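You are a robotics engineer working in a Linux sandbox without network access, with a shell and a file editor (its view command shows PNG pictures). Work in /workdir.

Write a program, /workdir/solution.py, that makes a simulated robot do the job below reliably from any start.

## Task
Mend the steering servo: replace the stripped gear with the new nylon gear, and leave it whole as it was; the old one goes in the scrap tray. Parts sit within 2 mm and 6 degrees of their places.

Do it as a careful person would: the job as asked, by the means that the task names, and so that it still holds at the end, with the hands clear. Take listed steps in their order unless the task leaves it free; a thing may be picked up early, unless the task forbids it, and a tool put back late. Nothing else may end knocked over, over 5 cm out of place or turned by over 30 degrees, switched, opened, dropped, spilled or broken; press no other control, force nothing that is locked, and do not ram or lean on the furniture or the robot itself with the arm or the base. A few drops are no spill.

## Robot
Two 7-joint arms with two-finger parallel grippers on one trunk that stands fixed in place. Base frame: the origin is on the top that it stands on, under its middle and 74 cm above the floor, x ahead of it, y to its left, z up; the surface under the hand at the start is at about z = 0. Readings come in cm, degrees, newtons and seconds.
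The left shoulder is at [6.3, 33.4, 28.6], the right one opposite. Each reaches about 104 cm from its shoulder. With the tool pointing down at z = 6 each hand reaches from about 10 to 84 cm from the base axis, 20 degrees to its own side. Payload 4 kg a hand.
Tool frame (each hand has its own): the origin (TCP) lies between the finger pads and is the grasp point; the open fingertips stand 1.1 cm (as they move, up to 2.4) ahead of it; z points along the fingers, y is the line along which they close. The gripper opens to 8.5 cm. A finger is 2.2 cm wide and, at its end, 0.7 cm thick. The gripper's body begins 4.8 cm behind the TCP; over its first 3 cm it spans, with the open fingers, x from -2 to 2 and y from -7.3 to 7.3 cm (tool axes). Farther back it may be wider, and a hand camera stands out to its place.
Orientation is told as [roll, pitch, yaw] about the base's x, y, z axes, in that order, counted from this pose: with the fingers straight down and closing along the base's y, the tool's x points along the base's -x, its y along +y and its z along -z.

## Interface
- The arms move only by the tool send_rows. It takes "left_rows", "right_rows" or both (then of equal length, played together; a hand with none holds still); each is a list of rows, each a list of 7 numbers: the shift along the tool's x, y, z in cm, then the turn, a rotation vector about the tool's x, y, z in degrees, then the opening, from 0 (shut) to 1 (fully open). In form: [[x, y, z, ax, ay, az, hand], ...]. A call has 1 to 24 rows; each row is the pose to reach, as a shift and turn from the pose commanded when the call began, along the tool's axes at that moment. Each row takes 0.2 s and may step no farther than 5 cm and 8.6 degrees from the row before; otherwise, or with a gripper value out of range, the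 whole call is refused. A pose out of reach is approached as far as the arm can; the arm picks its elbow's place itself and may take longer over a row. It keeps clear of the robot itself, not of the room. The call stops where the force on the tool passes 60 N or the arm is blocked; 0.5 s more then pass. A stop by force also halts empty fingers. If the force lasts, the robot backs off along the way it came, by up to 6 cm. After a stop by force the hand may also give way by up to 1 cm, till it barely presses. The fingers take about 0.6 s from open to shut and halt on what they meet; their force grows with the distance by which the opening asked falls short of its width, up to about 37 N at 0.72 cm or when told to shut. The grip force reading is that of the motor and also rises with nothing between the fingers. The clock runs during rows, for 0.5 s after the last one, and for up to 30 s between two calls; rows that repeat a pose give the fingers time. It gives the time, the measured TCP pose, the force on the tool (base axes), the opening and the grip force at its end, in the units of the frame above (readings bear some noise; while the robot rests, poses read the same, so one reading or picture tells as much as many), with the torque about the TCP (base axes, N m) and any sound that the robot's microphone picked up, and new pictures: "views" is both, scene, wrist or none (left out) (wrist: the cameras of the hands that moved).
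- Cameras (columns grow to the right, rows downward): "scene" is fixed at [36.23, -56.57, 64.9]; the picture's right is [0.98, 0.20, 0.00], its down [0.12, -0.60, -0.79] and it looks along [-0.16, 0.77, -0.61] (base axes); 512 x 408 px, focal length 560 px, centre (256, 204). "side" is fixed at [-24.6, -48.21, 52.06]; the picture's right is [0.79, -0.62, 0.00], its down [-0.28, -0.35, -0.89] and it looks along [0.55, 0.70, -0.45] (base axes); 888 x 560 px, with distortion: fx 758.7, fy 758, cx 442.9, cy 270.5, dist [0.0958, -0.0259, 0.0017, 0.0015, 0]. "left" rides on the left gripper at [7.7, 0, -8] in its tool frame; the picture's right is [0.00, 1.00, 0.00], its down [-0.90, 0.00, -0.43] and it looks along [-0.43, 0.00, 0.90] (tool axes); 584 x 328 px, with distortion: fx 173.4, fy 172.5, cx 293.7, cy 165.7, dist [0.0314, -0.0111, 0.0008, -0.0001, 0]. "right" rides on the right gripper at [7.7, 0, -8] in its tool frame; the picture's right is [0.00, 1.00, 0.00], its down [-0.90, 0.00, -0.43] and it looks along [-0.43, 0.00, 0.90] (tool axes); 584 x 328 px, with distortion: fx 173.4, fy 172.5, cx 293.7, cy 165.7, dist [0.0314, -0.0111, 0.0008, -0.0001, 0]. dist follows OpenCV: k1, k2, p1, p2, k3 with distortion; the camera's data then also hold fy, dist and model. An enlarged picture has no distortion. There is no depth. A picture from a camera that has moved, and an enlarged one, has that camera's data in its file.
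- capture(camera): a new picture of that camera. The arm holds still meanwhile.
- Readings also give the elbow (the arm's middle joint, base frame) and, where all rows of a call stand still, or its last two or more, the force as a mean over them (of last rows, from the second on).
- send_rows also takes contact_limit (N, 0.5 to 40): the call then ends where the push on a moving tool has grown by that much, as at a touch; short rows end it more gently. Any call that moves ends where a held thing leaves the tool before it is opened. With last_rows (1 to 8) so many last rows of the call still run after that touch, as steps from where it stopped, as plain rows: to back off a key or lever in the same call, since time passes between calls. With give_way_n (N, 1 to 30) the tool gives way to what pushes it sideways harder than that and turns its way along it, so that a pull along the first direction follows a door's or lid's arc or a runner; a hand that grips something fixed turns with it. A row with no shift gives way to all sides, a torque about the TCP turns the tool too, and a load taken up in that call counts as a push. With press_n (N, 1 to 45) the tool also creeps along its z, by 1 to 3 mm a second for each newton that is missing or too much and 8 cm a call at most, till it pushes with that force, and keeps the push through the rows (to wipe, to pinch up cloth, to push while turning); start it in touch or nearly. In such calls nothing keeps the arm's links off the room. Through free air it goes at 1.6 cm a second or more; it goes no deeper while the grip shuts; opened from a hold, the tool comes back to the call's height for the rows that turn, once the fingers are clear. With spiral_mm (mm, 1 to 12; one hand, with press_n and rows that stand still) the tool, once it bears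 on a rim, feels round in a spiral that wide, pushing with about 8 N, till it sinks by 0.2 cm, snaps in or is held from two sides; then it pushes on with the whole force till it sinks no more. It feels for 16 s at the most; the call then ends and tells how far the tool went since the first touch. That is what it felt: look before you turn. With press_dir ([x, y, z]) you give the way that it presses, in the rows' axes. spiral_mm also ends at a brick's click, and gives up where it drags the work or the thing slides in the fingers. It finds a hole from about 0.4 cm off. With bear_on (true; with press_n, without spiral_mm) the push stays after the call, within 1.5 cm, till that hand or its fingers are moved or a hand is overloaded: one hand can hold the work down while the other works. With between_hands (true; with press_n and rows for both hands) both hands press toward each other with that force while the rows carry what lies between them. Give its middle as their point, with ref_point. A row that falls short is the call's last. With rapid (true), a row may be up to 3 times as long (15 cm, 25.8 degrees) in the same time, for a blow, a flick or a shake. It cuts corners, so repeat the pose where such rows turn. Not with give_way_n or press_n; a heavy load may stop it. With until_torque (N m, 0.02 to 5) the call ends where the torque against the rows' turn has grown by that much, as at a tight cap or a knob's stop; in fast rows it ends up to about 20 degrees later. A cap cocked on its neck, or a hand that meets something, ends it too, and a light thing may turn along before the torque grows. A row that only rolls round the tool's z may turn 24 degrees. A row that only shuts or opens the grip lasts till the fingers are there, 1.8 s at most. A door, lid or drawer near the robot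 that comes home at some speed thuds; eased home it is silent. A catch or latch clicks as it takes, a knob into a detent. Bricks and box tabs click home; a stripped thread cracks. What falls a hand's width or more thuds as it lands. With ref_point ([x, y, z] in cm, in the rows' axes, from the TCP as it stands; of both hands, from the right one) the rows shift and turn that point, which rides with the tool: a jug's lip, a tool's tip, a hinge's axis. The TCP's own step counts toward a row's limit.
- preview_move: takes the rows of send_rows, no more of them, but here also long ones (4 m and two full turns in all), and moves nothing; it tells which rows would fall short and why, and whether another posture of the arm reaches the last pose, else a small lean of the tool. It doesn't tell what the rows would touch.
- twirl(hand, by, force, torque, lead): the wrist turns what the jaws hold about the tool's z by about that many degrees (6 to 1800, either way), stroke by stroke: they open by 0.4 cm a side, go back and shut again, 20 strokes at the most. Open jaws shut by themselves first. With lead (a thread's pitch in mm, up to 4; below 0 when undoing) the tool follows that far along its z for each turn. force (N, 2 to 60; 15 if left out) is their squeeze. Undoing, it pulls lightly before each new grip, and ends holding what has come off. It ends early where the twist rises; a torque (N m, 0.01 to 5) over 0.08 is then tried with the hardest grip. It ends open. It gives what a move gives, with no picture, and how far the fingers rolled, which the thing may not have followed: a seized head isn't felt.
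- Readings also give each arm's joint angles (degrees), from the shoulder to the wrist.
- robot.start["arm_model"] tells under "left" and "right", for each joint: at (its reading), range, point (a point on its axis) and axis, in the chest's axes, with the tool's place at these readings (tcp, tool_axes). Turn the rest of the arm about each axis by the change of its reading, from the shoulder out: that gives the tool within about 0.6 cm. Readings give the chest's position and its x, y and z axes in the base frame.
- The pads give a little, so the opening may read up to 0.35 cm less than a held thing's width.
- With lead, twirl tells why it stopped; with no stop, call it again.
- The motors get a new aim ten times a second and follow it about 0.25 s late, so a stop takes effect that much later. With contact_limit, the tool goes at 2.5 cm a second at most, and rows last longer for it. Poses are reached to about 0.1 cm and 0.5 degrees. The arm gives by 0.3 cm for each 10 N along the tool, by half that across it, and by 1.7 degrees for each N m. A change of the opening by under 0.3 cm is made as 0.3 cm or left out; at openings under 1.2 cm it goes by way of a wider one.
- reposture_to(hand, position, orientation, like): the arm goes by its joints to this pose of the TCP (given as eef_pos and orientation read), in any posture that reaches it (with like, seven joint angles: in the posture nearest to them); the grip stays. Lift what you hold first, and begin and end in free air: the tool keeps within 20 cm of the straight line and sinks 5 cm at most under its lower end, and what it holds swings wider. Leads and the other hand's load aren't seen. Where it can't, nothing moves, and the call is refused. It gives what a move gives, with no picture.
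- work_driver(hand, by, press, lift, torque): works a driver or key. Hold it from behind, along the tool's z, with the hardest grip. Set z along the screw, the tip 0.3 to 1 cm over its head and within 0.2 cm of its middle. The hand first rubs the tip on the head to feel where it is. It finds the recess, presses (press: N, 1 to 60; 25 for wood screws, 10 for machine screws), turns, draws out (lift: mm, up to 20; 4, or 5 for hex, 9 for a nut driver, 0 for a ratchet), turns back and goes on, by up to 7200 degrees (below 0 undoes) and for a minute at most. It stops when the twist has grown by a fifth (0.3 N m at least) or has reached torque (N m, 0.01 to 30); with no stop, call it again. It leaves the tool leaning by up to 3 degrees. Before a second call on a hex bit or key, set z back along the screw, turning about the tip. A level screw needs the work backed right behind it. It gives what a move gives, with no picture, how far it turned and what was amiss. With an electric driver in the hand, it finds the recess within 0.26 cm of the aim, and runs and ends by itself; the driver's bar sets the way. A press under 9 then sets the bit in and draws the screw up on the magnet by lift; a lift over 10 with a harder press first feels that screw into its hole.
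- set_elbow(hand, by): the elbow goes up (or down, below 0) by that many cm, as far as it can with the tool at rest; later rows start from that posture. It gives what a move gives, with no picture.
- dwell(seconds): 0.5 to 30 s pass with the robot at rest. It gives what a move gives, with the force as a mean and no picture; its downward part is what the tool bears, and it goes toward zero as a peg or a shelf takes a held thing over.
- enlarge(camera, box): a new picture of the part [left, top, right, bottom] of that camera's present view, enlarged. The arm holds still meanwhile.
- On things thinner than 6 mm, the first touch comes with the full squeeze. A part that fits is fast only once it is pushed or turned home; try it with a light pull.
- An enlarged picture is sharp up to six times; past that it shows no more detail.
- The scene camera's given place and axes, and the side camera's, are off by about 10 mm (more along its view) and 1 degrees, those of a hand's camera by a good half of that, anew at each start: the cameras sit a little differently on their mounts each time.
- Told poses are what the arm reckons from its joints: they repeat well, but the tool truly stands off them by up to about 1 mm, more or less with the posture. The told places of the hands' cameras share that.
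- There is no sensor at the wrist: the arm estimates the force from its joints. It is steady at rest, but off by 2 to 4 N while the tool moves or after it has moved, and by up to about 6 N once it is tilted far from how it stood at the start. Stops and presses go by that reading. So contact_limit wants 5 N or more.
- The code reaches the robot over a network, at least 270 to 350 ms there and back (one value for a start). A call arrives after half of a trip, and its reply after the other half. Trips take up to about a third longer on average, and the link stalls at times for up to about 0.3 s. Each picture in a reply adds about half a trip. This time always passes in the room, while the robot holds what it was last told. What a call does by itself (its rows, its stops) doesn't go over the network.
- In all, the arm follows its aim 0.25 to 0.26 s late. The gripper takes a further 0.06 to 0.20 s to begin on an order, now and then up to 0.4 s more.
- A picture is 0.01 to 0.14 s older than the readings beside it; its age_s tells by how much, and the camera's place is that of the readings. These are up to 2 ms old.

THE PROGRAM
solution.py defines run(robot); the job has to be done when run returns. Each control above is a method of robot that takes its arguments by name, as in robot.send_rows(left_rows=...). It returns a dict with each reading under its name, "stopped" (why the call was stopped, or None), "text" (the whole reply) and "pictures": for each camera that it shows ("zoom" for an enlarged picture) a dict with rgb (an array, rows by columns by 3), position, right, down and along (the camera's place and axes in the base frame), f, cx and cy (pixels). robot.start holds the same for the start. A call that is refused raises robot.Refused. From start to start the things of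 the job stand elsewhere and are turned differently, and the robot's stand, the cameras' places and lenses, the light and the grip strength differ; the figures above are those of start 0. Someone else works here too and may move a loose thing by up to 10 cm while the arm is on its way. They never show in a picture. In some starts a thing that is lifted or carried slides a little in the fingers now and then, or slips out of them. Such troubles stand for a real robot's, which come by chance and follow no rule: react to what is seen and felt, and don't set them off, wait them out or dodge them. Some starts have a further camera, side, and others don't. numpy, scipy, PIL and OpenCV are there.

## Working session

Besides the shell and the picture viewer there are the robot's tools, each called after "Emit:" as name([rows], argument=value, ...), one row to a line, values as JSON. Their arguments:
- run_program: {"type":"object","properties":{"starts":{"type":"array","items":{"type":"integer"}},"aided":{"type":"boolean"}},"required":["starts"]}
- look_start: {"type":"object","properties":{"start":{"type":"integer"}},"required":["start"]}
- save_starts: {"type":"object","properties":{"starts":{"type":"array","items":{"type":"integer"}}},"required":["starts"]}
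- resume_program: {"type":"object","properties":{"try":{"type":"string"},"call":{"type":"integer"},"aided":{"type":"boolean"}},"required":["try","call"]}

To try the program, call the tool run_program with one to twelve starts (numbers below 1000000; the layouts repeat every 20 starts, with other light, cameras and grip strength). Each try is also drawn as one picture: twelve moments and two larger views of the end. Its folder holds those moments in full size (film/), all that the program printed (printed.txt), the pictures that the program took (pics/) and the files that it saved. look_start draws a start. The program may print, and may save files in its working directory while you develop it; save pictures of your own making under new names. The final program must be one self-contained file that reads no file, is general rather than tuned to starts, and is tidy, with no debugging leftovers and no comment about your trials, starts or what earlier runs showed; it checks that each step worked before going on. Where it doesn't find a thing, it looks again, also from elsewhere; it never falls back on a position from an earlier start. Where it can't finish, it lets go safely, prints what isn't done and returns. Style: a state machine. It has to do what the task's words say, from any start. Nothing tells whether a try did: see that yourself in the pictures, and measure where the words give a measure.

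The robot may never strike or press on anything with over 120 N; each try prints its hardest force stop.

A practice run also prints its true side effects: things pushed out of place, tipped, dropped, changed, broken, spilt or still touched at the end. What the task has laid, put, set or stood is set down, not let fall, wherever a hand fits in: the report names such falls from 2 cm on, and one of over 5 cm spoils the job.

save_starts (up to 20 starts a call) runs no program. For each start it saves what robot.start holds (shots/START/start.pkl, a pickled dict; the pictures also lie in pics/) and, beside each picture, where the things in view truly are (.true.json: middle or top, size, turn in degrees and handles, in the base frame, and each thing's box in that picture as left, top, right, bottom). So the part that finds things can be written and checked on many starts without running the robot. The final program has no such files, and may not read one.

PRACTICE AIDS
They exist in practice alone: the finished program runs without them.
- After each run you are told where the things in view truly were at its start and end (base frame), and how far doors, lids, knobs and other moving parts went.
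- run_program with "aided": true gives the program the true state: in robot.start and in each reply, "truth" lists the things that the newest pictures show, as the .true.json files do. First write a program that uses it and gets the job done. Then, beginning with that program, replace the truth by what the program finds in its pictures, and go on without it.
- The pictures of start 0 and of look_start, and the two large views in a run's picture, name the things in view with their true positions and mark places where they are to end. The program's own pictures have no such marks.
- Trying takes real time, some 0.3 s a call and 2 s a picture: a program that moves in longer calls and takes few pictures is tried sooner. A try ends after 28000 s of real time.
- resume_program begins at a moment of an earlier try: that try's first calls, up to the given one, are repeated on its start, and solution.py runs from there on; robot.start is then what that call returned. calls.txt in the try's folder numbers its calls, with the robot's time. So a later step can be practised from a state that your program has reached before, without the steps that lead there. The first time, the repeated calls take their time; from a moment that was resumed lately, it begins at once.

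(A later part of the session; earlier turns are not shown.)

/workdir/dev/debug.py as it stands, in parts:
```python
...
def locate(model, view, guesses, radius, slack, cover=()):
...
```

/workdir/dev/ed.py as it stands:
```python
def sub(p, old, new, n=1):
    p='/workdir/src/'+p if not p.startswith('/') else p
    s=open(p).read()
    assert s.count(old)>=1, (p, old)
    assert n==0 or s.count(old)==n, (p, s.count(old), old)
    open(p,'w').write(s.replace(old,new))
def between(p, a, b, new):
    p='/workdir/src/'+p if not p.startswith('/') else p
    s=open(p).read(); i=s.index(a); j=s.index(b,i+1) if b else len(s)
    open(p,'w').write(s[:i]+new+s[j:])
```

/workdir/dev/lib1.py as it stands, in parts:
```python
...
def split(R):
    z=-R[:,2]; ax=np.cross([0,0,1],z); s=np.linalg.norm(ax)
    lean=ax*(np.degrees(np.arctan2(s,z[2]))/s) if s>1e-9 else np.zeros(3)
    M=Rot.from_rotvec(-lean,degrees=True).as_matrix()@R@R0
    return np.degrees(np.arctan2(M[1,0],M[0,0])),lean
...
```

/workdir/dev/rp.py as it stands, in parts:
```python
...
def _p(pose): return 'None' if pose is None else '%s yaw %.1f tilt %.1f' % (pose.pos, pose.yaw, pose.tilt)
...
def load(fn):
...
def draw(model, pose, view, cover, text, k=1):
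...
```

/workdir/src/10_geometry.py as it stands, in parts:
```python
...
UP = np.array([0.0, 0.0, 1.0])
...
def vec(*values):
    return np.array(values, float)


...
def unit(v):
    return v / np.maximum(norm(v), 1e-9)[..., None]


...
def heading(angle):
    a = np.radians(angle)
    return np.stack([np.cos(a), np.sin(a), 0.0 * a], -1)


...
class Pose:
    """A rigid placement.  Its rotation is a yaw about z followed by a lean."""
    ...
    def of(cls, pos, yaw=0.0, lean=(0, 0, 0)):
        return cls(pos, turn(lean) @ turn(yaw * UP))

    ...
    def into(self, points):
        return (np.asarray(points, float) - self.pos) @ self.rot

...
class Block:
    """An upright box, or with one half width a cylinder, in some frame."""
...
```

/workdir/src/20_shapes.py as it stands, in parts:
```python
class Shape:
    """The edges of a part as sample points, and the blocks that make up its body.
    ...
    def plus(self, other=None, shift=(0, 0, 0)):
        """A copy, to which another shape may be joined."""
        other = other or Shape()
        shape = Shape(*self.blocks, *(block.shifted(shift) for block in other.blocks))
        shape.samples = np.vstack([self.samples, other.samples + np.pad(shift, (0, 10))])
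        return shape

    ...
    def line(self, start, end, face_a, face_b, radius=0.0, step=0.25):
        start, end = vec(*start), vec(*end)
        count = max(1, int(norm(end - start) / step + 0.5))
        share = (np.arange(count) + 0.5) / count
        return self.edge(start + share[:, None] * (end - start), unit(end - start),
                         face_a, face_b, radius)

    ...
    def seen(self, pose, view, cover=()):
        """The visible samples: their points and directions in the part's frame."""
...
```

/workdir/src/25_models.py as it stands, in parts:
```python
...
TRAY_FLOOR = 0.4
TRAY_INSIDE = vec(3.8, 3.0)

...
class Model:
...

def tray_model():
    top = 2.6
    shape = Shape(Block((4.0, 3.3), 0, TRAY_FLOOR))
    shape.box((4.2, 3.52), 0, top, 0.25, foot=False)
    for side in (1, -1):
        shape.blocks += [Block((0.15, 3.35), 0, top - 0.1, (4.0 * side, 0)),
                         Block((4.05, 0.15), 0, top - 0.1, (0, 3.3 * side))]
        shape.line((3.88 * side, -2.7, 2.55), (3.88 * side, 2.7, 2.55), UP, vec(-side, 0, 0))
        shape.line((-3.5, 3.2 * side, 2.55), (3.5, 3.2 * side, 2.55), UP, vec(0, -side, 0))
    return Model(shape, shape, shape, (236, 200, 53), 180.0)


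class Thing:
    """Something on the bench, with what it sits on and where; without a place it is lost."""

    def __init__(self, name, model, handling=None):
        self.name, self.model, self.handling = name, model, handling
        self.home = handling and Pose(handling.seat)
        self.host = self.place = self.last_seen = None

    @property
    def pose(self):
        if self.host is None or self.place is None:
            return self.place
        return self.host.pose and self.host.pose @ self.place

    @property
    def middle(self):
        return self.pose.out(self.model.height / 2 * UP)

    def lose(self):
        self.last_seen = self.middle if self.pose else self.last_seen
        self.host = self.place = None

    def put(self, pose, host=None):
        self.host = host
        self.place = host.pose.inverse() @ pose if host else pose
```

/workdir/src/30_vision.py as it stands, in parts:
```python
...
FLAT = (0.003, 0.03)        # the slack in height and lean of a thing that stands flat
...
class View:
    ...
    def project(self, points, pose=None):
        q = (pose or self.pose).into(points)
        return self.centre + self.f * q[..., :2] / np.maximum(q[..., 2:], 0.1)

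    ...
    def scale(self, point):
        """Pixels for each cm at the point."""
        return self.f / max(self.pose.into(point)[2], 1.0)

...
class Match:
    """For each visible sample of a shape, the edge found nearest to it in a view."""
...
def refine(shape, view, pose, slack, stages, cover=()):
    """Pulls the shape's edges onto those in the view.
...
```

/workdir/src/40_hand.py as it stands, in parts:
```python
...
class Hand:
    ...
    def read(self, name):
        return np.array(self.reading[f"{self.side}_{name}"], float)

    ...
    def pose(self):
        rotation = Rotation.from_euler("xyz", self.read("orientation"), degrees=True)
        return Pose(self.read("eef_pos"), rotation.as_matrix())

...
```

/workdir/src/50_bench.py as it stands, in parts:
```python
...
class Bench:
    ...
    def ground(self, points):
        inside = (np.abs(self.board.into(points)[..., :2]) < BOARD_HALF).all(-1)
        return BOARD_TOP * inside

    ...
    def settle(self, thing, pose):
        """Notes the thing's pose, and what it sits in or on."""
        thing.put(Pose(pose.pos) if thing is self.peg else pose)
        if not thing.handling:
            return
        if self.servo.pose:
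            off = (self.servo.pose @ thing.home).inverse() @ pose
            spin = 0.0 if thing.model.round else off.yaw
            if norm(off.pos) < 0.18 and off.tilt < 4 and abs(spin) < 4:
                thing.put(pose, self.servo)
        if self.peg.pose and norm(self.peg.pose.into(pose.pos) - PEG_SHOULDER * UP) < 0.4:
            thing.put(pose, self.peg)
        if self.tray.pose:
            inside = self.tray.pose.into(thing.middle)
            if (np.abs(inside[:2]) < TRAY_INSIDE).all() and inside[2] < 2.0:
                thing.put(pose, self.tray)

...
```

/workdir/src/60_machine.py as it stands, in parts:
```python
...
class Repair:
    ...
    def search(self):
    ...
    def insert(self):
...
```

View /tmp/m.png

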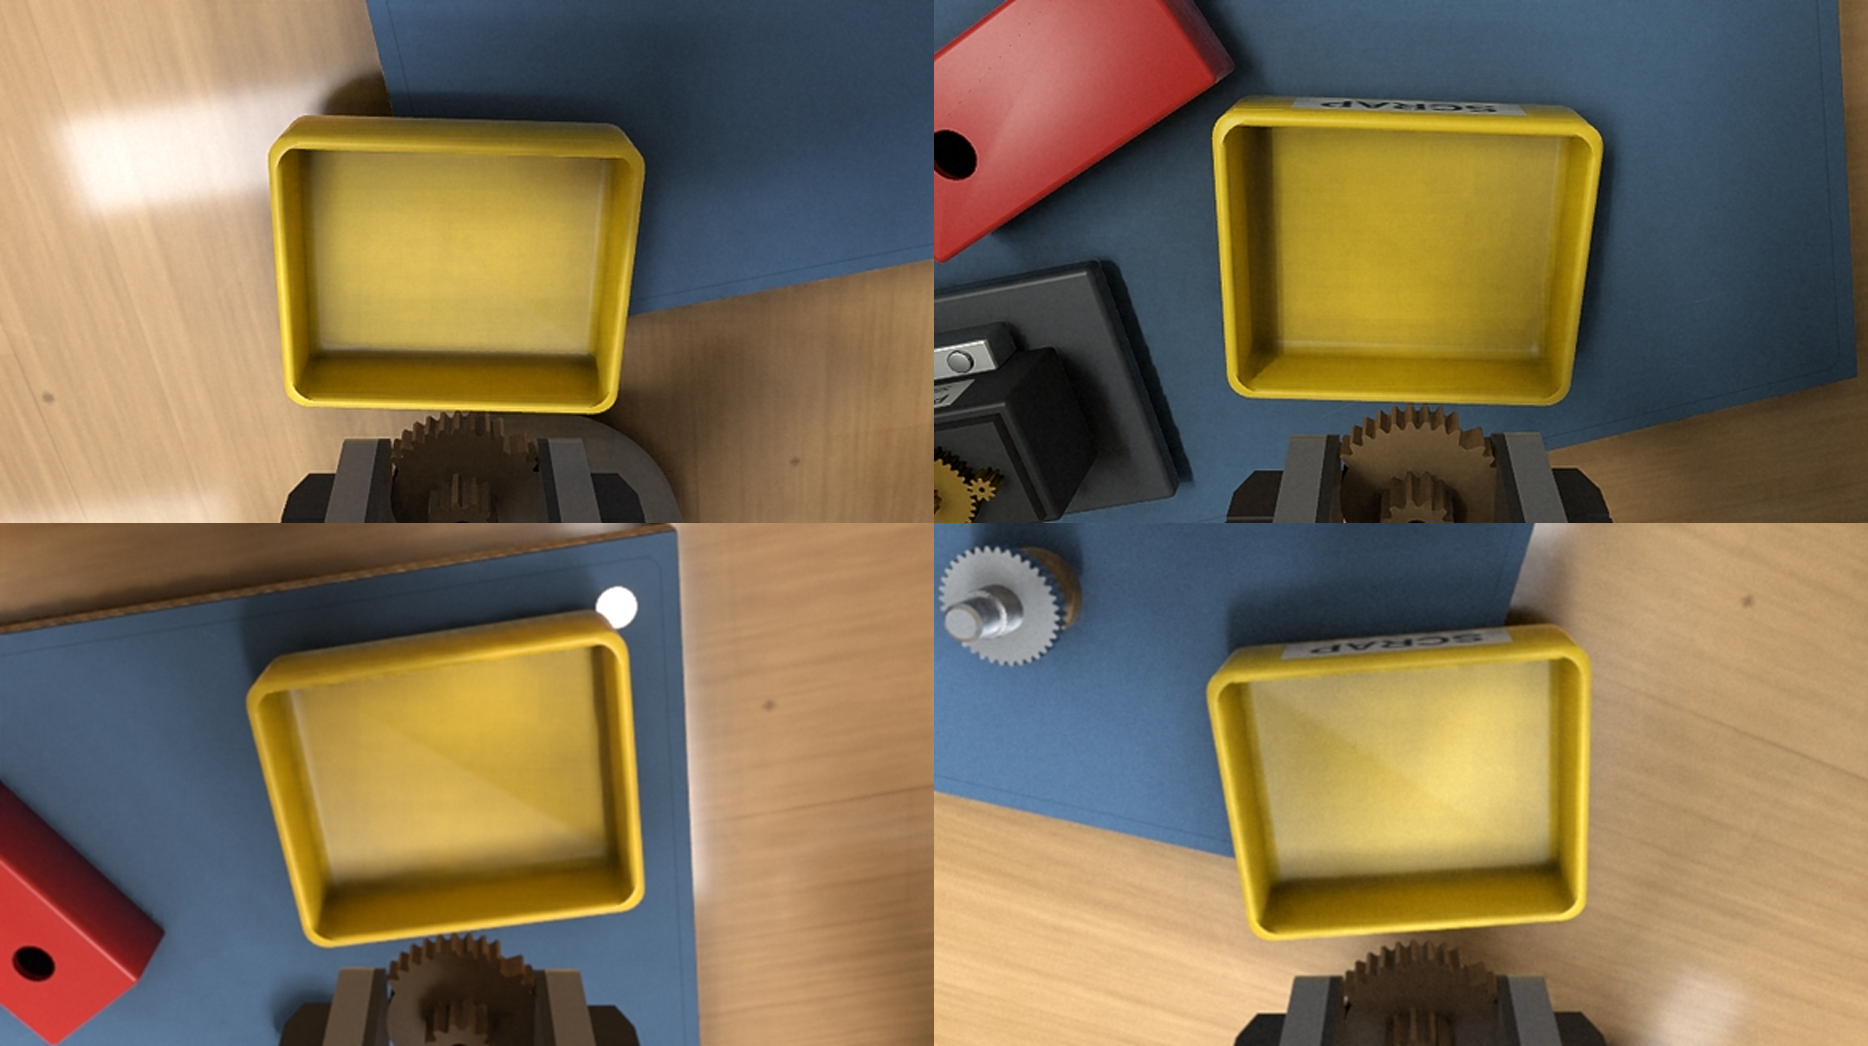

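```bash
cd /workdir && cat > dev/trayfit.py <<'E'
import sys; sys.argv=sys.argv[:1]
exec(open('/workdir/dev/rp.py').read().split("if __name__")[0])
import re
files=open('/tmp/trayfiles.txt').read().split()
def lay(fn): return int(re.search(r'start(\d+)',fn).group(1))%20
def mk(hx,hy,top,r,fx,fy,fz,ix,iy,iz):
    s=Shape(Block((4.0,3.3),0.1,0.35))
    for side in (1,-1):
        s.blocks += [Block((0.12, 3.2), 0.2, top-0.1, (hx*side, 0)), Block((3.95, 0.12), 0.2, top-0.1, (0, hy*side))]
    kinds=[]
    for a in range(0,360,90):
        out,al=heading(a),heading(a+90.)
        def L(h,z,fa,fb,rad,kind,cut=0.5):
            h=vec(*h,0); n=len(s.samples)
            s.line(h*out-(h-cut)*al*vec(1,1,0)+z*UP,h*out+(h-cut)*al*vec(1,1,0)+z*UP,fa,fb,rad,0.4)
            kinds.extend([kind]*(len(s.samples)-n))
        L((hx,hy),top-r,UP,out,r,0); L((hx,hy),top-r,UP,-out,r,1); L((fx,fy),fz,-UP,out,0.2,2); L((ix,iy),iz,UP,-out,0,3)
    return s,np.array(kinds)
if __name__=='__main__':
    ds=[]
    for fn in files:
        if lay(fn) in (0,9,13,17,18) or '017_' not in fn: continue
        d=load(fn)
        if d['share']>0.5: ds.append(d); d['fn']=fn
    print(len(ds))
    p=np.array([4.05,3.3,2.6,0.2,4.05,3.3,0.2,3.8,3.05,0.4])
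    poses=[]
    for d in ds:
        r=d['result']; top=r.out(2.5*UP); q=d['view'].ground(d['view'].project(top),3.6); poses.append(Pose.of((q[0],q[1],1.1),r.yaw))
    for it,reach in enumerate((0.3,0.2,0.15,0.12,0.1)):
        s,kinds=mk(*p); ms=[]
        for i,d in enumerate(ds):
            poses[i]=refine(s,d['view'],poses[i],FLAT,[(reach,0.04)]*2,d['cover']).pose
            ms.append(Match(s,poses[i],d['view'],reach,0.04,d['cover']))
        def res(x):
            s2,_=mk(*x); out=[]
            if len(s2.samples)!=len(s.samples): s2=s
            for d,m,q in zip(ds,ms,poses):
                S=s2.samples[m.index]; eye=q.into(d['view'].pose.pos); ray=unit(eye-S[:,:3]); ac=unit(np.cross(S[:,3:6],ray))
                sd=np.where((ac*(S[:,6:9]+S[:,9:12])).sum(1)<0,-1,1); pt=S[:,:3]+(S[:,12]*sd)[:,None]*ac
                out.append(((d['view'].project(q.out(pt))-m.pixels)*m.normals).sum(1)/d['view'].scale(q.pos)/0.03)
            return np.concatenate(out+[(x-p)/0.1])
        r=least_squares(res,p,loss='cauchy'); p=r.x
        e=res(p)[:-len(p)]*0.03; k=np.concatenate([kinds[m.index] for m in ms]); vis=np.concatenate([kinds[s.seen(q,d['view'],d['cover'])[2]] for d,q in zip(ds,poses)])
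        print(np.round(p,3),[(int((k==j).sum()),int((vis==j).sum()),round(float(np.median(np.abs(e[k==j]))),3)) for j in range(4)])
    M=Model(s,s,s,(0,0,0))
    ims=[draw(M,q,d['view'],d['cover'],d['fn'][-16:]) for d,q in zip(ds,poses)][1::3][:9]
    cv2.imwrite('/tmp/m.png',np.vstack([np.hstack(ims[i:i+3]) for i in (0,3,6)])[...,::-1])
    for d,q in zip(ds,poses): print(d['fn'][-20:],_p(q))
E
python dev/trayfit.py
```

```text
30
[4.11 3.33 2.6  0.21 4.03 3.28 0.17 3.8  3.07 0.28] [(1326, 1326, 0.037), (611, 612, 0.066), (586, 586, 0.019), (1250, 1252, 0.056)]
[4.1  3.38 2.59 0.16 4.03 3.28 0.23 3.8  3.07 0.28] [(1344, 1344, 0.024), (611, 612, 0.05), (575, 576, 0.007), (0, 0, nan)]
[ 4.11  3.36  2.6   0.16  4.02  3.28 -0.09  3.8   3.07  0.28] [(1342, 1344, 0.008), (610, 612, 0.019), (126, 126, 0.013), (0, 0, nan)]
[ 4.11  3.36  2.59  0.16  4.03  3.24 -0.04  3.8   3.07  0.28] [(1342, 1344, 0.007), (610, 612, 0.014), (573, 576, 0.017), (0, 0, nan)]
[ 4.11  3.36  2.59  0.16  4.03  3.25 -0.03  3.8   3.07  0.28] [(1341, 1344, 0.006), (610, 612, 0.015), (395, 396, 0.005), (0, 0, nan)]
17_start101/L007.pkl [7.23 8.04 1.1 ] yaw 125.1 tilt 0.0
17_start101/L030.pkl [7.25 8.05 1.1 ] yaw 124.8 tilt 0.0
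17_start101/L033.pkl [7.25 8.04 1.1 ] yaw 124.9 tilt 0.0
17_start103/L007.pkl [35.37  6.86  1.1 ] yaw 30.4 tilt 0.0
17_start103/L030.pkl [35.36  6.83  1.1 ] yaw 30.4 tilt 0.0
17_start103/L033.pkl [35.38  6.85  1.1 ] yaw 30.3 tilt 0.0
17_start103/L063.pkl [35.37  6.85  1.1 ] yaw 30.3 tilt 0.0
17_start104/L007.pkl [ 24.04 -15.07   1.1 ] yaw 88.0 tilt 0.0
17_start104/L032.pkl [ 24.04 -15.05   1.1 ] yaw 87.9 tilt 0.0
17_start104/L035.pkl [ 24.03 -15.04   1.1 ] yaw 87.9 tilt 0.0
17_start104/L066.pkl [ 24.05 -15.05   1.1 ] yaw 87.9 tilt 0.0
17_start105/L007.pkl [22.78 -4.22  1.1 ] yaw 114.7 tilt 0.0
17_start105/L030.pkl [22.82 -4.23  1.1 ] yaw 114.7 tilt 0.0
17_start105/L033.pkl [22.84 -4.23  1.1 ] yaw 114.7 tilt 0.0
17_start106/L007.pkl [14.35 -2.33  1.1 ] yaw 70.2 tilt 0.0
17_start106/L030.pkl [14.34 -2.33  1.1 ] yaw 70.2 tilt 0.0
17_start106/L033.pkl [14.34 -2.31  1.1 ] yaw 70.2 tilt 0.0
17_start106/L061.pkl [14.37 -2.29  1.1 ] yaw 70.3 tilt 0.0
17_start107/L007.pkl [22.27  4.13  1.1 ] yaw 65.8 tilt 0.0
17_start107/L030.pkl [22.28  4.18  1.1 ] yaw 65.9 tilt 0.0
17_start107/L033.pkl [22.28  4.17  1.1 ] yaw 65.9 tilt 0.0
17_start107/L061.pkl [22.32  4.17  1.1 ] yaw 65.8 tilt 0.0
17_start110/L007.pkl [35.86 -0.06  1.1 ] yaw 145.9 tilt 0.0
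17_start110/L030.pkl [35.88  0.01  1.1 ] yaw 145.8 tilt 0.0
17_start110/L033.pkl [35.91 -0.02  1.1 ] yaw 145.8 tilt 0.0
17_start110/L063.pkl [35.84 -0.01  1.1 ] yaw 145.9 tilt 0.0
17_start111/L007.pkl [27.11 -5.01  1.1 ] yaw 39.1 tilt 0.0
17_start111/L030.pkl [27.15 -4.98  1.1 ] yaw 39.2 tilt 0.0
17_start111/L033.pkl [27.15 -5.    1.1 ] yaw 39.2 tilt 0.0
17_start111/L065.pkl [27.17 -4.91  1.1 ] yaw 39.3 tilt 0.0
numpy/_core/fromnumeric.py:3860: RuntimeWarning: Mean of empty slice.
  return _methods._mean(a, axis=axis, dtype=dtype,
numpy/_core/_methods.py:144: RuntimeWarning: invalid value encountered in scalar divide
  ret = ret.dtype.type(ret / rcount)
```

```bash
cd /workdir && sed -i 's/p=np.array(\[4.05.*/p=np.array([4.11,3.36,2.59,0.16,4.03,3.28,0.2,3.8,3.05,0.42])/; s#\[(x-p)/0.1\]#[(x-p)/vec(.1,.1,.1,.1,.1,.1,1e-4,.1,.1,1e-4)]#; s/r=least_squares(res,p,loss=.cauchy.)/r=least_squares(lambda y:res(np.r_[y[:6],0.2,y[6:8],0.42]),p[[0,1,2,3,4,5,7,8]],loss="cauchy"); r.x=np.r_[r.x[:6],0.2,r.x[6:8],0.42]/' dev/trayfit.py && python dev/trayfit.py | head -6
```

```text
30
[4.11 3.36 2.6  0.16 4.04 3.28 0.2  3.8  3.03 0.42] [(1344, 1344, 0.009), (612, 612, 0.022), (576, 576, 0.014), (1280, 1281, 0.071)]
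[4.11 3.36 2.61 0.16 4.04 3.28 0.2  3.78 3.   0.42] [(1344, 1344, 0.008), (611, 612, 0.018), (548, 558, 0.011), (1277, 1297, 0.06)]
[4.11 3.36 2.61 0.16 4.04 3.28 0.2  3.78 3.   0.42] [(1342, 1344, 0.007), (606, 612, 0.018), (549, 576, 0.008), (1188, 1310, 0.054)]
[4.11 3.36 2.61 0.16 4.04 3.28 0.2  3.78 3.   0.42] [(1342, 1344, 0.007), (606, 612, 0.018), (548, 576, 0.008), (1143, 1310, 0.051)]
[4.11 3.36 2.61 0.16 4.04 3.28 0.2  3.78 3.   0.42] [(1342, 1344, 0.007), (604, 612, 0.017), (548, 576, 0.007), (1092, 1310, 0.048)]
```

```bash
cd /workdir && python - <<'E'
import sys; sys.path.insert(0,'/workdir/dev')
from ed import *
between('src/25_models.py','def tray_model():','class Thing:','''def tray_model():
    top = 2.6
    shape = Shape(Block((4.0, 3.3), 0.1, TRAY_FLOOR - 0.05))
    floor = Shape()
    for angle in range(0, 360, 90):
        out, along = heading(angle), heading(angle + 90.0)
        middle, reach = TRAY_RIM * out, (TRAY_RIM - 0.5) * along
        shape.blocks.append(Block(np.abs(0.12 * out + (TRAY_RIM - 0.15) * along)[:2], 0.2, top - 0.1,
                                  middle[:2]))
        for edges, inset, z, faces, radius in ((shape, 0.0, top - 0.16, (UP, out), 0.16),
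                                               (shape, 0.0, top - 0.16, (UP, -out), 0.16),
                                               (shape, 0.08, 0.2, (-UP, out), 0.2),
                                               (floor, 0.35, TRAY_FLOOR, (UP, -out), 0.0)):
            centre = middle - inset * out + z * UP
            edges.line(centre - reach, centre + reach, *faces, radius)
    return Model(shape, shape.plus(floor), shape, (236, 200, 53), 180.0)


''')
sub('src/25_models.py','TRAY_INSIDE = vec(3.8, 3.0)','TRAY_RIM = vec(4.11, 3.36, 0)')
sub('src/50_bench.py','np.abs(inside[:2]) < TRAY_INSIDE','np.abs(inside[:2]) < TRAY_RIM[:2]')
E
sed -n '/def tray_model/,/^class Thing/p' src/25_models.py
cat > dev/traytest.py <<'E'
import sys; sys.argv=sys.argv[:1]
exec(open('/workdir/dev/rp.py').read().split("if __name__")[0])
for fn in open('/tmp/trayfiles.txt').read().split():
    if not ('017_' in fn or '021_' in fn or '013_start0' in fn or '013_start17' in fn): continue
    d=load(fn); f=locate(d['model'],d['view'],d['guesses'],d['radius'],d['slack'],d['cover'])
    print(fn[-21:-4],len(d['guesses']),'%.2f'%d['share'],_p(d['result']),'| %.2f'%f.share,_p(f.pose))
E
python dev/traytest.py
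```

```text
def tray_model():
    top = 2.6
    shape = Shape(Block((4.0, 3.3), 0, TRAY_FLOOR))
    shape.box((4.2, 3.52), 0, top, 0.25, foot=False)
    for side in (1, -1):
        shape.blocks += [Block((0.15, 3.35), 0, top - 0.1, (4.0 * side, 0)),
                         Block((4.05, 0.15), 0, top - 0.1, (0, 3.3 * side))]
        shape.line((3.88 * side, -2.7, 2.55), (3.88 * side, 2.7, 2.55), UP, vec(-side, 0, 0))
        shape.line((-3.5, 3.2 * side, 2.55), (3.5, 3.2 * side, 2.55), UP, vec(0, -side, 0))
    return Model(shape, shape, shape, (236, 200, 53), 180.0)


class Thing:
s/013_start0/L007 30 0.78 [14.16 -2.8   0.29] yaw 164.4 tilt 5.6 | 0.78 [14.16 -2.8   0.29] yaw 164.4 tilt 5.6
s/013_start0/L030 1 0.35 [13.6  -3.52  0.37] yaw 168.3 tilt 4.3 | 0.35 [13.6  -3.52  0.37] yaw 168.3 tilt 4.3
s/013_start0/L031 60 0.59 [13.52 -3.38  0.79] yaw -4.4 tilt 4.4 | 0.59 [13.52 -3.38  0.79] yaw -4.4 tilt 4.4
s/013_start0/L033 1 0.81 [13.6  -3.33  1.  ] yaw -4.3 tilt 8.0 | 0.81 [13.6  -3.33  1.  ] yaw -4.3 tilt 8.0
/013_start17/L007 60 0.68 [17.31 -9.49  0.21] yaw -0.9 tilt 6.0 | 0.68 [17.31 -9.49  0.21] yaw -0.9 tilt 6.0
/013_start17/L030 1 0.89 [16.52 -9.38  0.79] yaw -4.2 tilt 8.9 | 0.89 [16.52 -9.38  0.79] yaw -4.2 tilt 8.9
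/013_start17/L032 1 0.90 [16.47 -9.3   0.9 ] yaw -3.7 tilt 9.8 | 0.90 [16.47 -9.3   0.9 ] yaw -3.7 tilt 9.8
/013_start17/L035 1 0.92 [16.03 -9.14  1.02] yaw -3.2 tilt 10.2 | 0.92 [16.03 -9.14  1.02] yaw -3.2 tilt 10.2
017_start100/L007 30 0.76 [14.26 -2.89  0.28] yaw 166.3 tilt 1.4 | 0.76 [14.26 -2.89  0.28] yaw 166.3 tilt 1.4
017_start100/L030 1 0.32 [13.53 -3.71  0.25] yaw 169.4 tilt 3.9 | 0.32 [13.53 -3.71  0.25] yaw 169.4 tilt 3.9
017_start100/L031 60 0.70 [13.56 -3.44  0.88] yaw 175.6 tilt 4.1 | 0.70 [13.56 -3.44  0.88] yaw 175.6 tilt 4.1
017_start100/L033 1 0.81 [13.65 -3.43  1.04] yaw 175.8 tilt 7.9 | 0.81 [13.65 -3.43  1.04] yaw 175.8 tilt 7.9
017_start100/L036 1 0.84 [13.36 -3.72  1.02] yaw 177.9 tilt 7.6 | 0.84 [13.36 -3.72  1.02] yaw 177.9 tilt 7.6
017_start100/L069 1 0.65 [13.02 -3.76  0.97] yaw -179.1 tilt 7.4 | 0.65 [13.02 -3.76  0.97] yaw -179.1 tilt 7.4
017_start101/L007 60 0.89 [7.53 7.98 1.87] yaw 125.3 tilt 1.3 | 0.89 [7.53 7.98 1.87] yaw 125.3 tilt 1.3
017_start101/L030 1 0.78 [7.48 8.2  1.6 ] yaw 125.3 tilt 1.4 | 0.78 [7.48 8.2  1.6 ] yaw 125.3 tilt 1.4
017_start101/L033 1 0.85 [7.44 8.18 1.55] yaw 124.9 tilt 1.5 | 0.85 [7.44 8.18 1.55] yaw 124.9 tilt 1.5
017_start103/L007 30 0.84 [35.47  6.69  1.58] yaw 30.6 tilt 1.2 | 0.84 [35.47  6.69  1.58] yaw 30.6 tilt 1.2
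017_start103/L030 1 0.90 [35.24  7.    1.51] yaw 30.4 tilt 1.1 | 0.90 [35.24  7.    1.51] yaw 30.4 tilt 1.1
017_start103/L033 1 0.90 [35.26  7.03  1.52] yaw 30.5 tilt 1.2 | 0.90 [35.26  7.03  1.52] yaw 30.5 tilt 1.2
017_start103/L063 1 0.86 [35.35  6.93  1.37] yaw 30.0 tilt 2.0 | 0.86 [35.35  6.93  1.37] yaw 30.0 tilt 2.0
017_start104/L007 30 0.90 [ 24.14 -15.15   1.5 ] yaw 87.3 tilt 2.8 | 0.90 [ 24.14 -15.15   1.5 ] yaw 87.3 tilt 2.8
017_start104/L032 1 0.88 [ 24.28 -15.08   1.54] yaw 87.8 tilt 1.8 | 0.88 [ 24.28 -15.08   1.54] yaw 87.8 tilt 1.8
017_start104/L035 1 0.88 [ 24.29 -15.07   1.58] yaw 87.8 tilt 1.8 | 0.88 [ 24.29 -15.07   1.58] yaw 87.8 tilt 1.8
017_start104/L066 1 0.88 [ 24.31 -15.03   1.6 ] yaw 88.2 tilt 2.0 | 0.88 [ 24.31 -15.03   1.6 ] yaw 88.2 tilt 2.0
017_start105/L007 30 0.81 [22.85 -4.42  1.2 ] yaw 115.0 tilt 2.6 | 0.81 [22.85 -4.42  1.2 ] yaw 115.0 tilt 2.6
017_start105/L030 1 0.73 [22.8  -4.41  1.02] yaw 115.3 tilt 2.2 | 0.73 [22.8  -4.41  1.02] yaw 115.3 tilt 2.2
017_start105/L033 1 0.75 [22.81 -4.42  1.02] yaw 115.3 tilt 2.3 | 0.75 [22.81 -4.42  1.02] yaw 115.3 tilt 2.3
017_start106/L007 30 0.80 [14.52 -2.46  1.7 ] yaw 70.6 tilt 2.6 | 0.80 [14.52 -2.46  1.7 ] yaw 70.6 tilt 2.6
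017_start106/L030 1 0.81 [14.55 -2.44  1.58] yaw 70.5 tilt 2.0 | 0.81 [14.55 -2.44  1.58] yaw 70.5 tilt 2.0
017_start106/L033 1 0.80 [14.55 -2.42  1.56] yaw 70.6 tilt 1.9 | 0.80 [14.55 -2.42  1.56] yaw 70.6 tilt 1.9
017_start106/L061 1 0.88 [14.7  -2.18  1.79] yaw 70.0 tilt 1.4 | 0.88 [14.7  -2.18  1.79] yaw 70.0 tilt 1.4
017_start107/L007 30 0.93 [22.4   4.04  1.48] yaw 65.7 tilt 1.2 | 0.93 [22.4   4.04  1.48] yaw 65.7 tilt 1.2
017_start107/L030 1 0.87 [22.07  4.28  1.54] yaw 65.9 tilt 1.7 | 0.87 [22.07  4.28  1.54] yaw 65.9 tilt 1.7
017_start107/L033 1 0.89 [22.06  4.28  1.54] yaw 65.7 tilt 1.6 | 0.89 [22.06  4.28  1.54] yaw 65.7 tilt 1.6
017_start107/L061 1 0.81 [22.26  4.17  1.24] yaw 65.1 tilt 2.7 | 0.81 [22.26  4.17  1.24] yaw 65.1 tilt 2.7
017_start109/L007 30 0.62 [13.44  1.11  0.37] yaw 112.8 tilt 2.8 | 0.62 [13.44  1.11  0.37] yaw 112.8 tilt 2.8
017_start109/L030 1 0.13 [12.17  1.93  0.37] yaw 114.5 tilt 1.9 | 0.13 [12.17  1.93  0.37] yaw 114.5 tilt 1.9
017_start109/L031 60 0.62 [14.23  2.56  0.82] yaw 88.1 tilt 2.6 | 0.62 [14.23  2.56  0.82] yaw 88.1 tilt 2.6
017_start109/L033 1 0.67 [14.22  2.5   0.79] yaw 88.6 tilt 1.4 | 0.67 [14.22  2.5   0.79] yaw 88.6 tilt 1.4
017_start109/L036 1 0.65 [14.41  2.63  1.06] yaw 89.4 tilt 5.1 | 0.65 [14.41  2.63  1.06] yaw 89.4 tilt 5.1
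017_start109/L067 1 0.77 [14.28  3.48  1.77] yaw 84.1 tilt 9.2 | 0.77 [14.28  3.48  1.77] yaw 84.1 tilt 9.2
017_start110/L007 30 0.92 [35.81 -0.14  1.37] yaw 146.4 tilt 2.1 | 0.92 [35.81 -0.14  1.37] yaw 146.4 tilt 2.1
017_start110/L030 1 0.82 [35.97  0.18  1.45] yaw 145.7 tilt 1.5 | 0.82 [35.97  0.18  1.45] yaw 145.7 tilt 1.5
017_start110/L033 1 0.82 [35.99  0.16  1.43] yaw 145.6 tilt 1.4 | 0.82 [35.99  0.16  1.43] yaw 145.6 tilt 1.4
017_start110/L063 1 0.78 [35.89  0.02  1.29] yaw 145.4 tilt 2.1 | 0.78 [35.89  0.02  1.29] yaw 145.4 tilt 2.1
017_start111/L007 30 0.79 [27.25 -5.18  1.63] yaw 39.2 tilt 0.4 | 0.79 [27.25 -5.18  1.63] yaw 39.2 tilt 0.4
017_start111/L030 1 0.87 [27.02 -4.82  1.51] yaw 39.1 tilt 1.2 | 0.87 [27.02 -4.82  1.51] yaw 39.1 tilt 1.2
017_start111/L033 1 0.85 [27.   -4.83  1.53] yaw 39.1 tilt 1.0 | 0.85 [27.   -4.83  1.53] yaw 39.1 tilt 1.0
017_start111/L065 1 0.89 [27.6  -5.06  2.  ] yaw 39.6 tilt 1.4 | 0.89 [27.6  -5.06  2.  ] yaw 39.6 tilt 1.4
017_start113/L007 60 0.87 [ 17.34 -16.12   1.39] yaw 63.1 tilt 6.3 | 0.87 [ 17.34 -16.12   1.39] yaw 63.1 tilt 6.3
017_start113/L030 1 0.19 [ 18.05 -16.63   1.45] yaw 61.5 tilt 6.5 | 0.19 [ 18.05 -16.63   1.45] yaw 61.5 tilt 6.5
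017_start113/L031 90 0.55 [ 15.75 -17.13   0.09] yaw 91.4 tilt 6.3 | 0.55 [ 15.75 -17.13   0.09] yaw 91.4 tilt 6.3
017_start113/L033 1 0.65 [ 15.67 -17.27   0.18] yaw 91.3 tilt 6.1 | 0.65 [ 15.67 -17.27   0.18] yaw 91.3 tilt 6.1
017_start113/L036 1 0.77 [ 15.64 -17.5    0.28] yaw 91.6 tilt 6.6 | 0.77 [ 15.64 -17.5    0.28] yaw 91.6 tilt 6.6
017_start113/L071 1 0.61 [ 15.42 -17.51   0.51] yaw 96.4 tilt 7.6 | 0.61 [ 15.42 -17.51   0.51] yaw 96.4 tilt 7.6
017_start117/L007 60 0.65 [17.25 -9.37  0.16] yaw -1.8 tilt 4.8 | 0.65 [17.25 -9.37  0.16] yaw -1.8 tilt 4.8
017_start117/L030 1 0.68 [16.52 -9.18  0.77] yaw -5.6 tilt 11.0 | 0.68 [16.52 -9.18  0.77] yaw -5.6 tilt 11.0
017_start117/L033 1 0.72 [16.17 -9.15  0.73] yaw -5.7 tilt 10.2 | 0.72 [16.17 -9.15  0.73] yaw -5.7 tilt 10.2
017_start117/L066 1 0.81 [15.13 -8.79  1.03] yaw -4.9 tilt 8.9 | 0.81 [15.13 -8.79  1.03] yaw -4.9 tilt 8.9
021_start109/L007 30 0.64 [13.61  0.65  0.34] yaw 113.4 tilt 4.6 | 0.64 [13.61  0.65  0.34] yaw 113.4 tilt 4.6
021_start109/L030 1 0.12 [13.75  1.46  0.41] yaw 108.1 tilt 5.6 | 0.12 [13.75  1.46  0.41] yaw 108.1 tilt 5.6
021_start109/L031 60 0.61 [14.26  2.49  0.8 ] yaw 89.0 tilt 0.9 | 0.61 [14.26  2.49  0.8 ] yaw 89.0 tilt 0.9
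021_start109/L033 1 0.65 [14.19  2.45  0.76] yaw 89.4 tilt 0.7 | 0.65 [14.19  2.45  0.76] yaw 89.4 tilt 0.7
021_start109/L036 1 0.62 [14.07  2.64  0.68] yaw 85.3 tilt 1.1 | 0.62 [14.07  2.64  0.68] yaw 85.3 tilt 1.1
021_start109/L069 1 0.49 [13.78  3.45  1.23] yaw 81.0 tilt 4.2 | 0.49 [13.78  3.45  1.23] yaw 81.0 tilt 4.2
021_start113/L007 60 0.78 [ 16.91 -15.56   0.1 ] yaw 64.6 tilt 1.8 | 0.78 [ 16.91 -15.56   0.1 ] yaw 64.6 tilt 1.8
021_start113/L030 1 0.24 [ 17.67 -16.45   0.03] yaw 68.8 tilt 1.1 | 0.24 [ 17.67 -16.45   0.03] yaw 68.8 tilt 1.1
021_start113/L031 60 0.76 [ 16.6  -16.69   0.85] yaw 85.9 tilt 6.3 | 0.76 [ 16.6  -16.69   0.85] yaw 85.9 tilt 6.3
021_start113/L033 1 0.80 [ 16.75 -16.75   1.07] yaw 85.5 tilt 7.6 | 0.80 [ 16.75 -16.75   1.07] yaw 85.5 tilt 7.6
021_start113/L036 1 0.79 [ 16.51 -16.96   1.08] yaw 88.6 tilt 9.4 | 0.79 [ 16.51 -16.96   1.08] yaw 88.6 tilt 9.4
021_start113/L069 1 0.32 [ 16.41 -17.21   1.13] yaw 89.0 tilt 9.5 | 0.32 [ 16.41 -17.21   1.13] yaw 89.0 tilt 9.5
021_start113/L070 60 0.74 [ 15.24 -17.5    0.06] yaw 97.4 tilt 4.8 | 0.74 [ 15.24 -17.5    0.06] yaw 97.4 tilt 4.8
021_start118/L007 30 0.64 [ 13.15 -12.82   0.38] yaw 19.7 tilt 7.6 | 0.64 [ 13.15 -12.82   0.38] yaw 19.7 tilt 7.6
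021_start118/L030 1 0.36 [ 12.1  -11.74   0.57] yaw 9.7 tilt 9.6 | 0.36 [ 12.1  -11.74   0.57] yaw 9.7 tilt 9.6
021_start118/L031 60 0.50 [ 12.71 -10.87  -0.44] yaw 5.8 tilt 9.5 | 0.50 [ 12.71 -10.87  -0.44] yaw 5.8 tilt 9.5
021_start118/L033 1 0.53 [ 12.66 -11.02  -0.97] yaw 5.1 tilt 8.0 | 0.53 [ 12.66 -11.02  -0.97] yaw 5.1 tilt 8.0
021_start118/L036 1 0.60 [ 12.67 -10.88  -0.89] yaw 2.6 tilt 8.0 | 0.60 [ 12.67 -10.88  -0.89] yaw 2.6 tilt 8.0
021_start118/L039 1 0.60 [ 11.94 -11.35  -1.24] yaw -0.5 tilt 6.8 | 0.60 [ 11.94 -11.35  -1.24] yaw -0.5 tilt 6.8
021_start118/L042 1 0.56 [ 12.34 -10.89  -1.45] yaw -2.3 tilt 7.4 | 0.56 [ 12.34 -10.89  -1.45] yaw -2.3 tilt 7.4Traceback (most recent call last):
  File "<stdin>", line 3, in <module>
  File "/workdir/dev/ed.py", line 9, in between
    s=open(p).read(); i=s.index(a); j=s.index(b,i+1) if b else len(s)
      ~~~~^^^
FileNotFoundError: [Errno 2] No such file or directory: '/workdir/src/src/25_models.py'
```

```bash
cd /workdir && python - <<'E'
import sys; sys.path.insert(0,'/workdir/dev')
from ed import *
between('25_models.py','def tray_model():','class Thing:','''def tray_model():
    top = 2.6
    shape = Shape(Block((4.0, 3.3), 0.1, TRAY_FLOOR - 0.05))
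    floor = Shape()
    for angle in range(0, 360, 90):
        out, along = heading(angle), heading(angle + 90.0)
        middle, reach = TRAY_RIM * out, (TRAY_RIM - 0.5) * along
        wall = np.abs(0.12 * out + (TRAY_RIM - 0.15) * along)
        shape.blocks.append(Block(wall[:2], 0.2, top - 0.1, middle[:2]))
        for edges, inset, z, faces, radius in ((shape, 0.0, top - 0.16, (UP, out), 0.16),
                                               (shape, 0.0, top - 0.16, (UP, -out), 0.16),
                                               (shape, 0.08, 0.2, (-UP, out), 0.2),
                                               (floor, 0.35, TRAY_FLOOR, (UP, -out), 0.0)):
            centre = middle - inset * out + z * UP
            edges.line(centre - reach, centre + reach, *faces, radius)
    return Model(shape, shape.plus(floor), shape, (236, 200, 53), 180.0)


''')
sub('25_models.py','TRAY_INSIDE = vec(3.8, 3.0)','TRAY_RIM = vec(4.11, 3.36, 0)')
sub('50_bench.py','np.abs(inside[:2]) < TRAY_INSIDE','np.abs(inside[:2]) < TRAY_RIM[:2]')
E
python dev/traytest.py | cut -c1-24,66-
```

```text
s/013_start0/L007 30 0.7| 0.85 [14.22 -2.9  -0.28] yaw 165.0 tilt 4.0
s/013_start0/L030 1 0.35 0.48 [13.57 -3.58  0.22] yaw 170.4 tilt 0.9
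s/013_start0/L031 60 0.5 0.70 [13.67 -3.77 -0.03] yaw 175.4 tilt 8.5
s/013_start0/L033 1 0.810.84 [13.58 -3.56  0.57] yaw -4.4 tilt 7.7
/013_start17/L007 60 0.6 0.85 [17.5  -9.4  -0.13] yaw -1.3 tilt 6.9
/013_start17/L030 1 0.890.94 [16.54 -9.42  0.24] yaw -3.6 tilt 9.7
/013_start17/L032 1 0.900.92 [16.46 -9.32  0.77] yaw -3.7 tilt 9.8
/013_start17/L035 1 0.92 0.94 [16.12 -9.28  0.74] yaw -3.7 tilt 9.2
017_start100/L007 30 0.7| 0.84 [14.38 -2.94 -0.17] yaw 164.4 tilt 4.1
017_start100/L030 1 0.32 0.83 [13.7  -3.8   0.09] yaw 175.3 tilt 7.7
017_start100/L031 60 0.7| 0.83 [13.72 -3.81  0.08] yaw 175.4 tilt 8.1
017_start100/L033 1 0.81 0.80 [13.64 -3.63  0.64] yaw 175.7 tilt 7.5
017_start100/L036 1 0.84 0.92 [13.36 -3.9   0.64] yaw 177.9 tilt 7.6
017_start100/L069 1 0.65| 0.65 [13.2  -3.82  1.24] yaw -179.2 tilt 7.1
017_start101/L007 60 0.8.79 [7.12 8.09 0.24] yaw 125.2 tilt 1.5
017_start101/L030 1 0.7872 [7.99 8.28 2.  ] yaw 125.4 tilt 3.9
017_start101/L033 1 0.8592 [7.25 8.05 1.08] yaw 124.8 tilt 0.3
017_start103/L007 30 0.8 0.93 [35.38  6.87  1.11] yaw 30.3 tilt 0.8
017_start103/L030 1 0.900.92 [35.37  6.8   1.08] yaw 30.3 tilt 1.1
017_start103/L033 1 0.900.92 [35.39  6.83  1.08] yaw 30.3 tilt 1.0
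017_start103/L063 1 0.860.87 [35.37  6.87  1.11] yaw 30.1 tilt 1.5
017_start104/L007 30 0.98 | 0.94 [ 23.99 -15.06   1.1 ] yaw 88.0 tilt 1.7
017_start104/L032 1 0.88 | 0.90 [ 24.07 -15.06   1.13] yaw 87.9 tilt 0.5
017_start104/L035 1 0.88 | 0.87 [ 24.06 -15.05   1.14] yaw 88.0 tilt 0.2
017_start104/L066 1 0.88 | 0.92 [ 24.09 -15.04   1.16] yaw 87.9 tilt 0.5
017_start105/L007 30 0.8| 0.91 [22.81 -4.24  1.12] yaw 114.7 tilt 1.1
017_start105/L030 1 0.73 0.92 [22.83 -4.23  1.1 ] yaw 114.8 tilt 0.5
017_start105/L033 1 0.75 0.92 [22.8  -4.35  0.53] yaw 114.8 tilt 0.8
017_start106/L007 30 0.8 0.83 [14.36 -2.36  1.27] yaw 70.3 tilt 4.7
017_start106/L030 1 0.810.62 [14.8  -2.4   1.49] yaw 70.0 tilt 1.1
017_start106/L033 1 0.800.93 [14.36 -2.32  1.13] yaw 70.2 tilt 0.2
017_start106/L061 1 0.880.63 [14.76 -1.93  1.62] yaw 70.0 tilt 1.0
017_start107/L007 30 0.9 0.92 [22.26  4.13  1.08] yaw 65.9 tilt 0.4
017_start107/L030 1 0.870.91 [22.27  4.18  1.12] yaw 65.9 tilt 0.3
017_start107/L033 1 0.890.71 [22.15  4.62  1.56] yaw 65.4 tilt 2.8
017_start107/L061 1 0.810.62 [22.47  4.46  1.26] yaw 65.9 tilt 4.6
017_start109/L007 30 0.6| 0.81 [13.29  1.45  0.21] yaw 113.7 tilt 2.0
017_start109/L030 1 0.13 0.23 [13.95  1.7   0.33] yaw 113.0 tilt 3.4
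017_start109/L031 60 0.6 0.77 [14.04  2.48  0.33] yaw 89.0 tilt 2.8
017_start109/L033 1 0.670.73 [13.97  2.46  0.25] yaw 89.1 tilt 2.4
017_start109/L036 1 0.650.57 [13.92  2.66  0.22] yaw 87.2 tilt 3.1
017_start109/L067 1 0.770.58 [14.36  3.45  1.15] yaw 84.2 tilt 10.6
017_start110/L007 30 0.9| 0.86 [35.85 -0.08  1.25] yaw 146.0 tilt 4.8
017_start110/L030 1 0.82 0.64 [36.02  0.21  1.1 ] yaw 145.9 tilt 1.0
017_start110/L033 1 0.82 0.73 [36.28  0.41  1.57] yaw 145.2 tilt 3.3
017_start110/L063 1 0.78 0.93 [35.88 -0.03  1.12] yaw 145.9 tilt 0.7
017_start111/L007 30 0.7 0.73 [27.09 -4.92  0.6 ] yaw 40.1 tilt 8.1
017_start111/L030 1 0.870.92 [27.16 -4.97  1.13] yaw 39.3 tilt 0.9
017_start111/L033 1 0.850.66 [27.39 -5.16  0.72] yaw 38.2 tilt 4.4
017_start111/L065 1 0.890.90 [27.24 -4.96  1.29] yaw 39.1 tilt 0.4
017_start113/L007 60 0.83 | 0.64 [ 17.06 -15.62   0.03] yaw 63.1 tilt 6.0
017_start113/L030 1 0.19 | 0.20 [ 17.89 -16.62   1.36] yaw 64.2 tilt 6.5
017_start113/L031 90 0.53 | 0.83 [ 15.69 -17.01   0.17] yaw 90.5 tilt 5.8
017_start113/L033 1 0.65 | 0.84 [ 15.79 -17.1    0.25] yaw 91.5 tilt 5.4
017_start113/L036 1 0.77 | 0.90 [ 15.84 -17.18   0.27] yaw 92.8 tilt 7.8
017_start113/L071 1 0.61 | 0.77 [ 15.27 -17.48   0.18] yaw 97.7 tilt 3.5
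017_start117/L007 60 0.6 0.80 [17.53 -9.27 -0.03] yaw -2.6 tilt 6.5
017_start117/L030 1 0.68 0.93 [16.57 -9.18  0.16] yaw -4.8 tilt 9.8
017_start117/L033 1 0.72 0.85 [16.13 -9.11  0.69] yaw -5.3 tilt 10.2
017_start117/L066 1 0.810.65 [15.7  -9.04  0.73] yaw -5.1 tilt 9.3
021_start109/L007 30 0.6| 0.69 [13.52  1.51  0.26] yaw 113.1 tilt 2.6
021_start109/L030 1 0.12 0.16 [13.68  1.25  0.33] yaw 114.0 tilt 5.6
021_start109/L031 60 0.6 0.76 [14.02  2.46  0.28] yaw 89.5 tilt 3.0
021_start109/L033 1 0.650.62 [14.1   2.41  0.16] yaw 89.4 tilt 1.0
021_start109/L036 1 0.620.50 [13.81  2.65  0.16] yaw 85.4 tilt 1.2
021_start109/L069 1 0.490.72 [13.58  3.05  0.05] yaw 81.7 tilt 7.5
021_start113/L007 60 0.78 | 0.87 [ 17.15 -15.66   0.04] yaw 62.7 tilt 6.5
021_start113/L030 1 0.24 | 0.21 [ 16.99 -16.9    0.11] yaw 67.4 tilt 0.6
021_start113/L031 60 0.73 | 0.83 [ 16.18 -16.72  -0.05] yaw 85.5 tilt 5.9
021_start113/L033 1 0.80 | 0.63 [ 16.83 -16.81   0.84] yaw 85.3 tilt 6.9
021_start113/L036 1 0.79 | 0.57 [ 16.65 -16.94   0.89] yaw 87.4 tilt 7.1
021_start113/L069 1 0.32 | 0.34 [ 15.93 -17.16   1.11] yaw 93.6 tilt 7.2
021_start113/L070 60 0.78 | 0.64 [ 15.49 -17.6    0.17] yaw 98.1 tilt 0.1
021_start118/L007 30 0.66 | 0.66 [ 13.07 -12.58   0.4 ] yaw 20.1 tilt 4.0
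021_start118/L030 1 0.36| 0.43 [ 12.11 -11.9    0.09] yaw 6.6 tilt 7.6
021_start118/L031 60 0.5 | 0.93 [ 12.25 -11.94   0.1 ] yaw 5.1 tilt 7.2
021_start118/L033 1 0.53| 0.49 [ 12.1  -11.01  -0.42] yaw 5.8 tilt 9.0
021_start118/L036 1 0.60| 0.92 [ 12.16 -11.71   0.09] yaw 2.5 tilt 7.8
021_start118/L039 1 0.60 | 0.55 [ 12.46 -11.69  -0.61] yaw -0.8 tilt 7.0
021_start118/L042 1 0.56 | 0.64 [ 11.62 -11.53  -0.23] yaw -2.8 tilt 8.4
```

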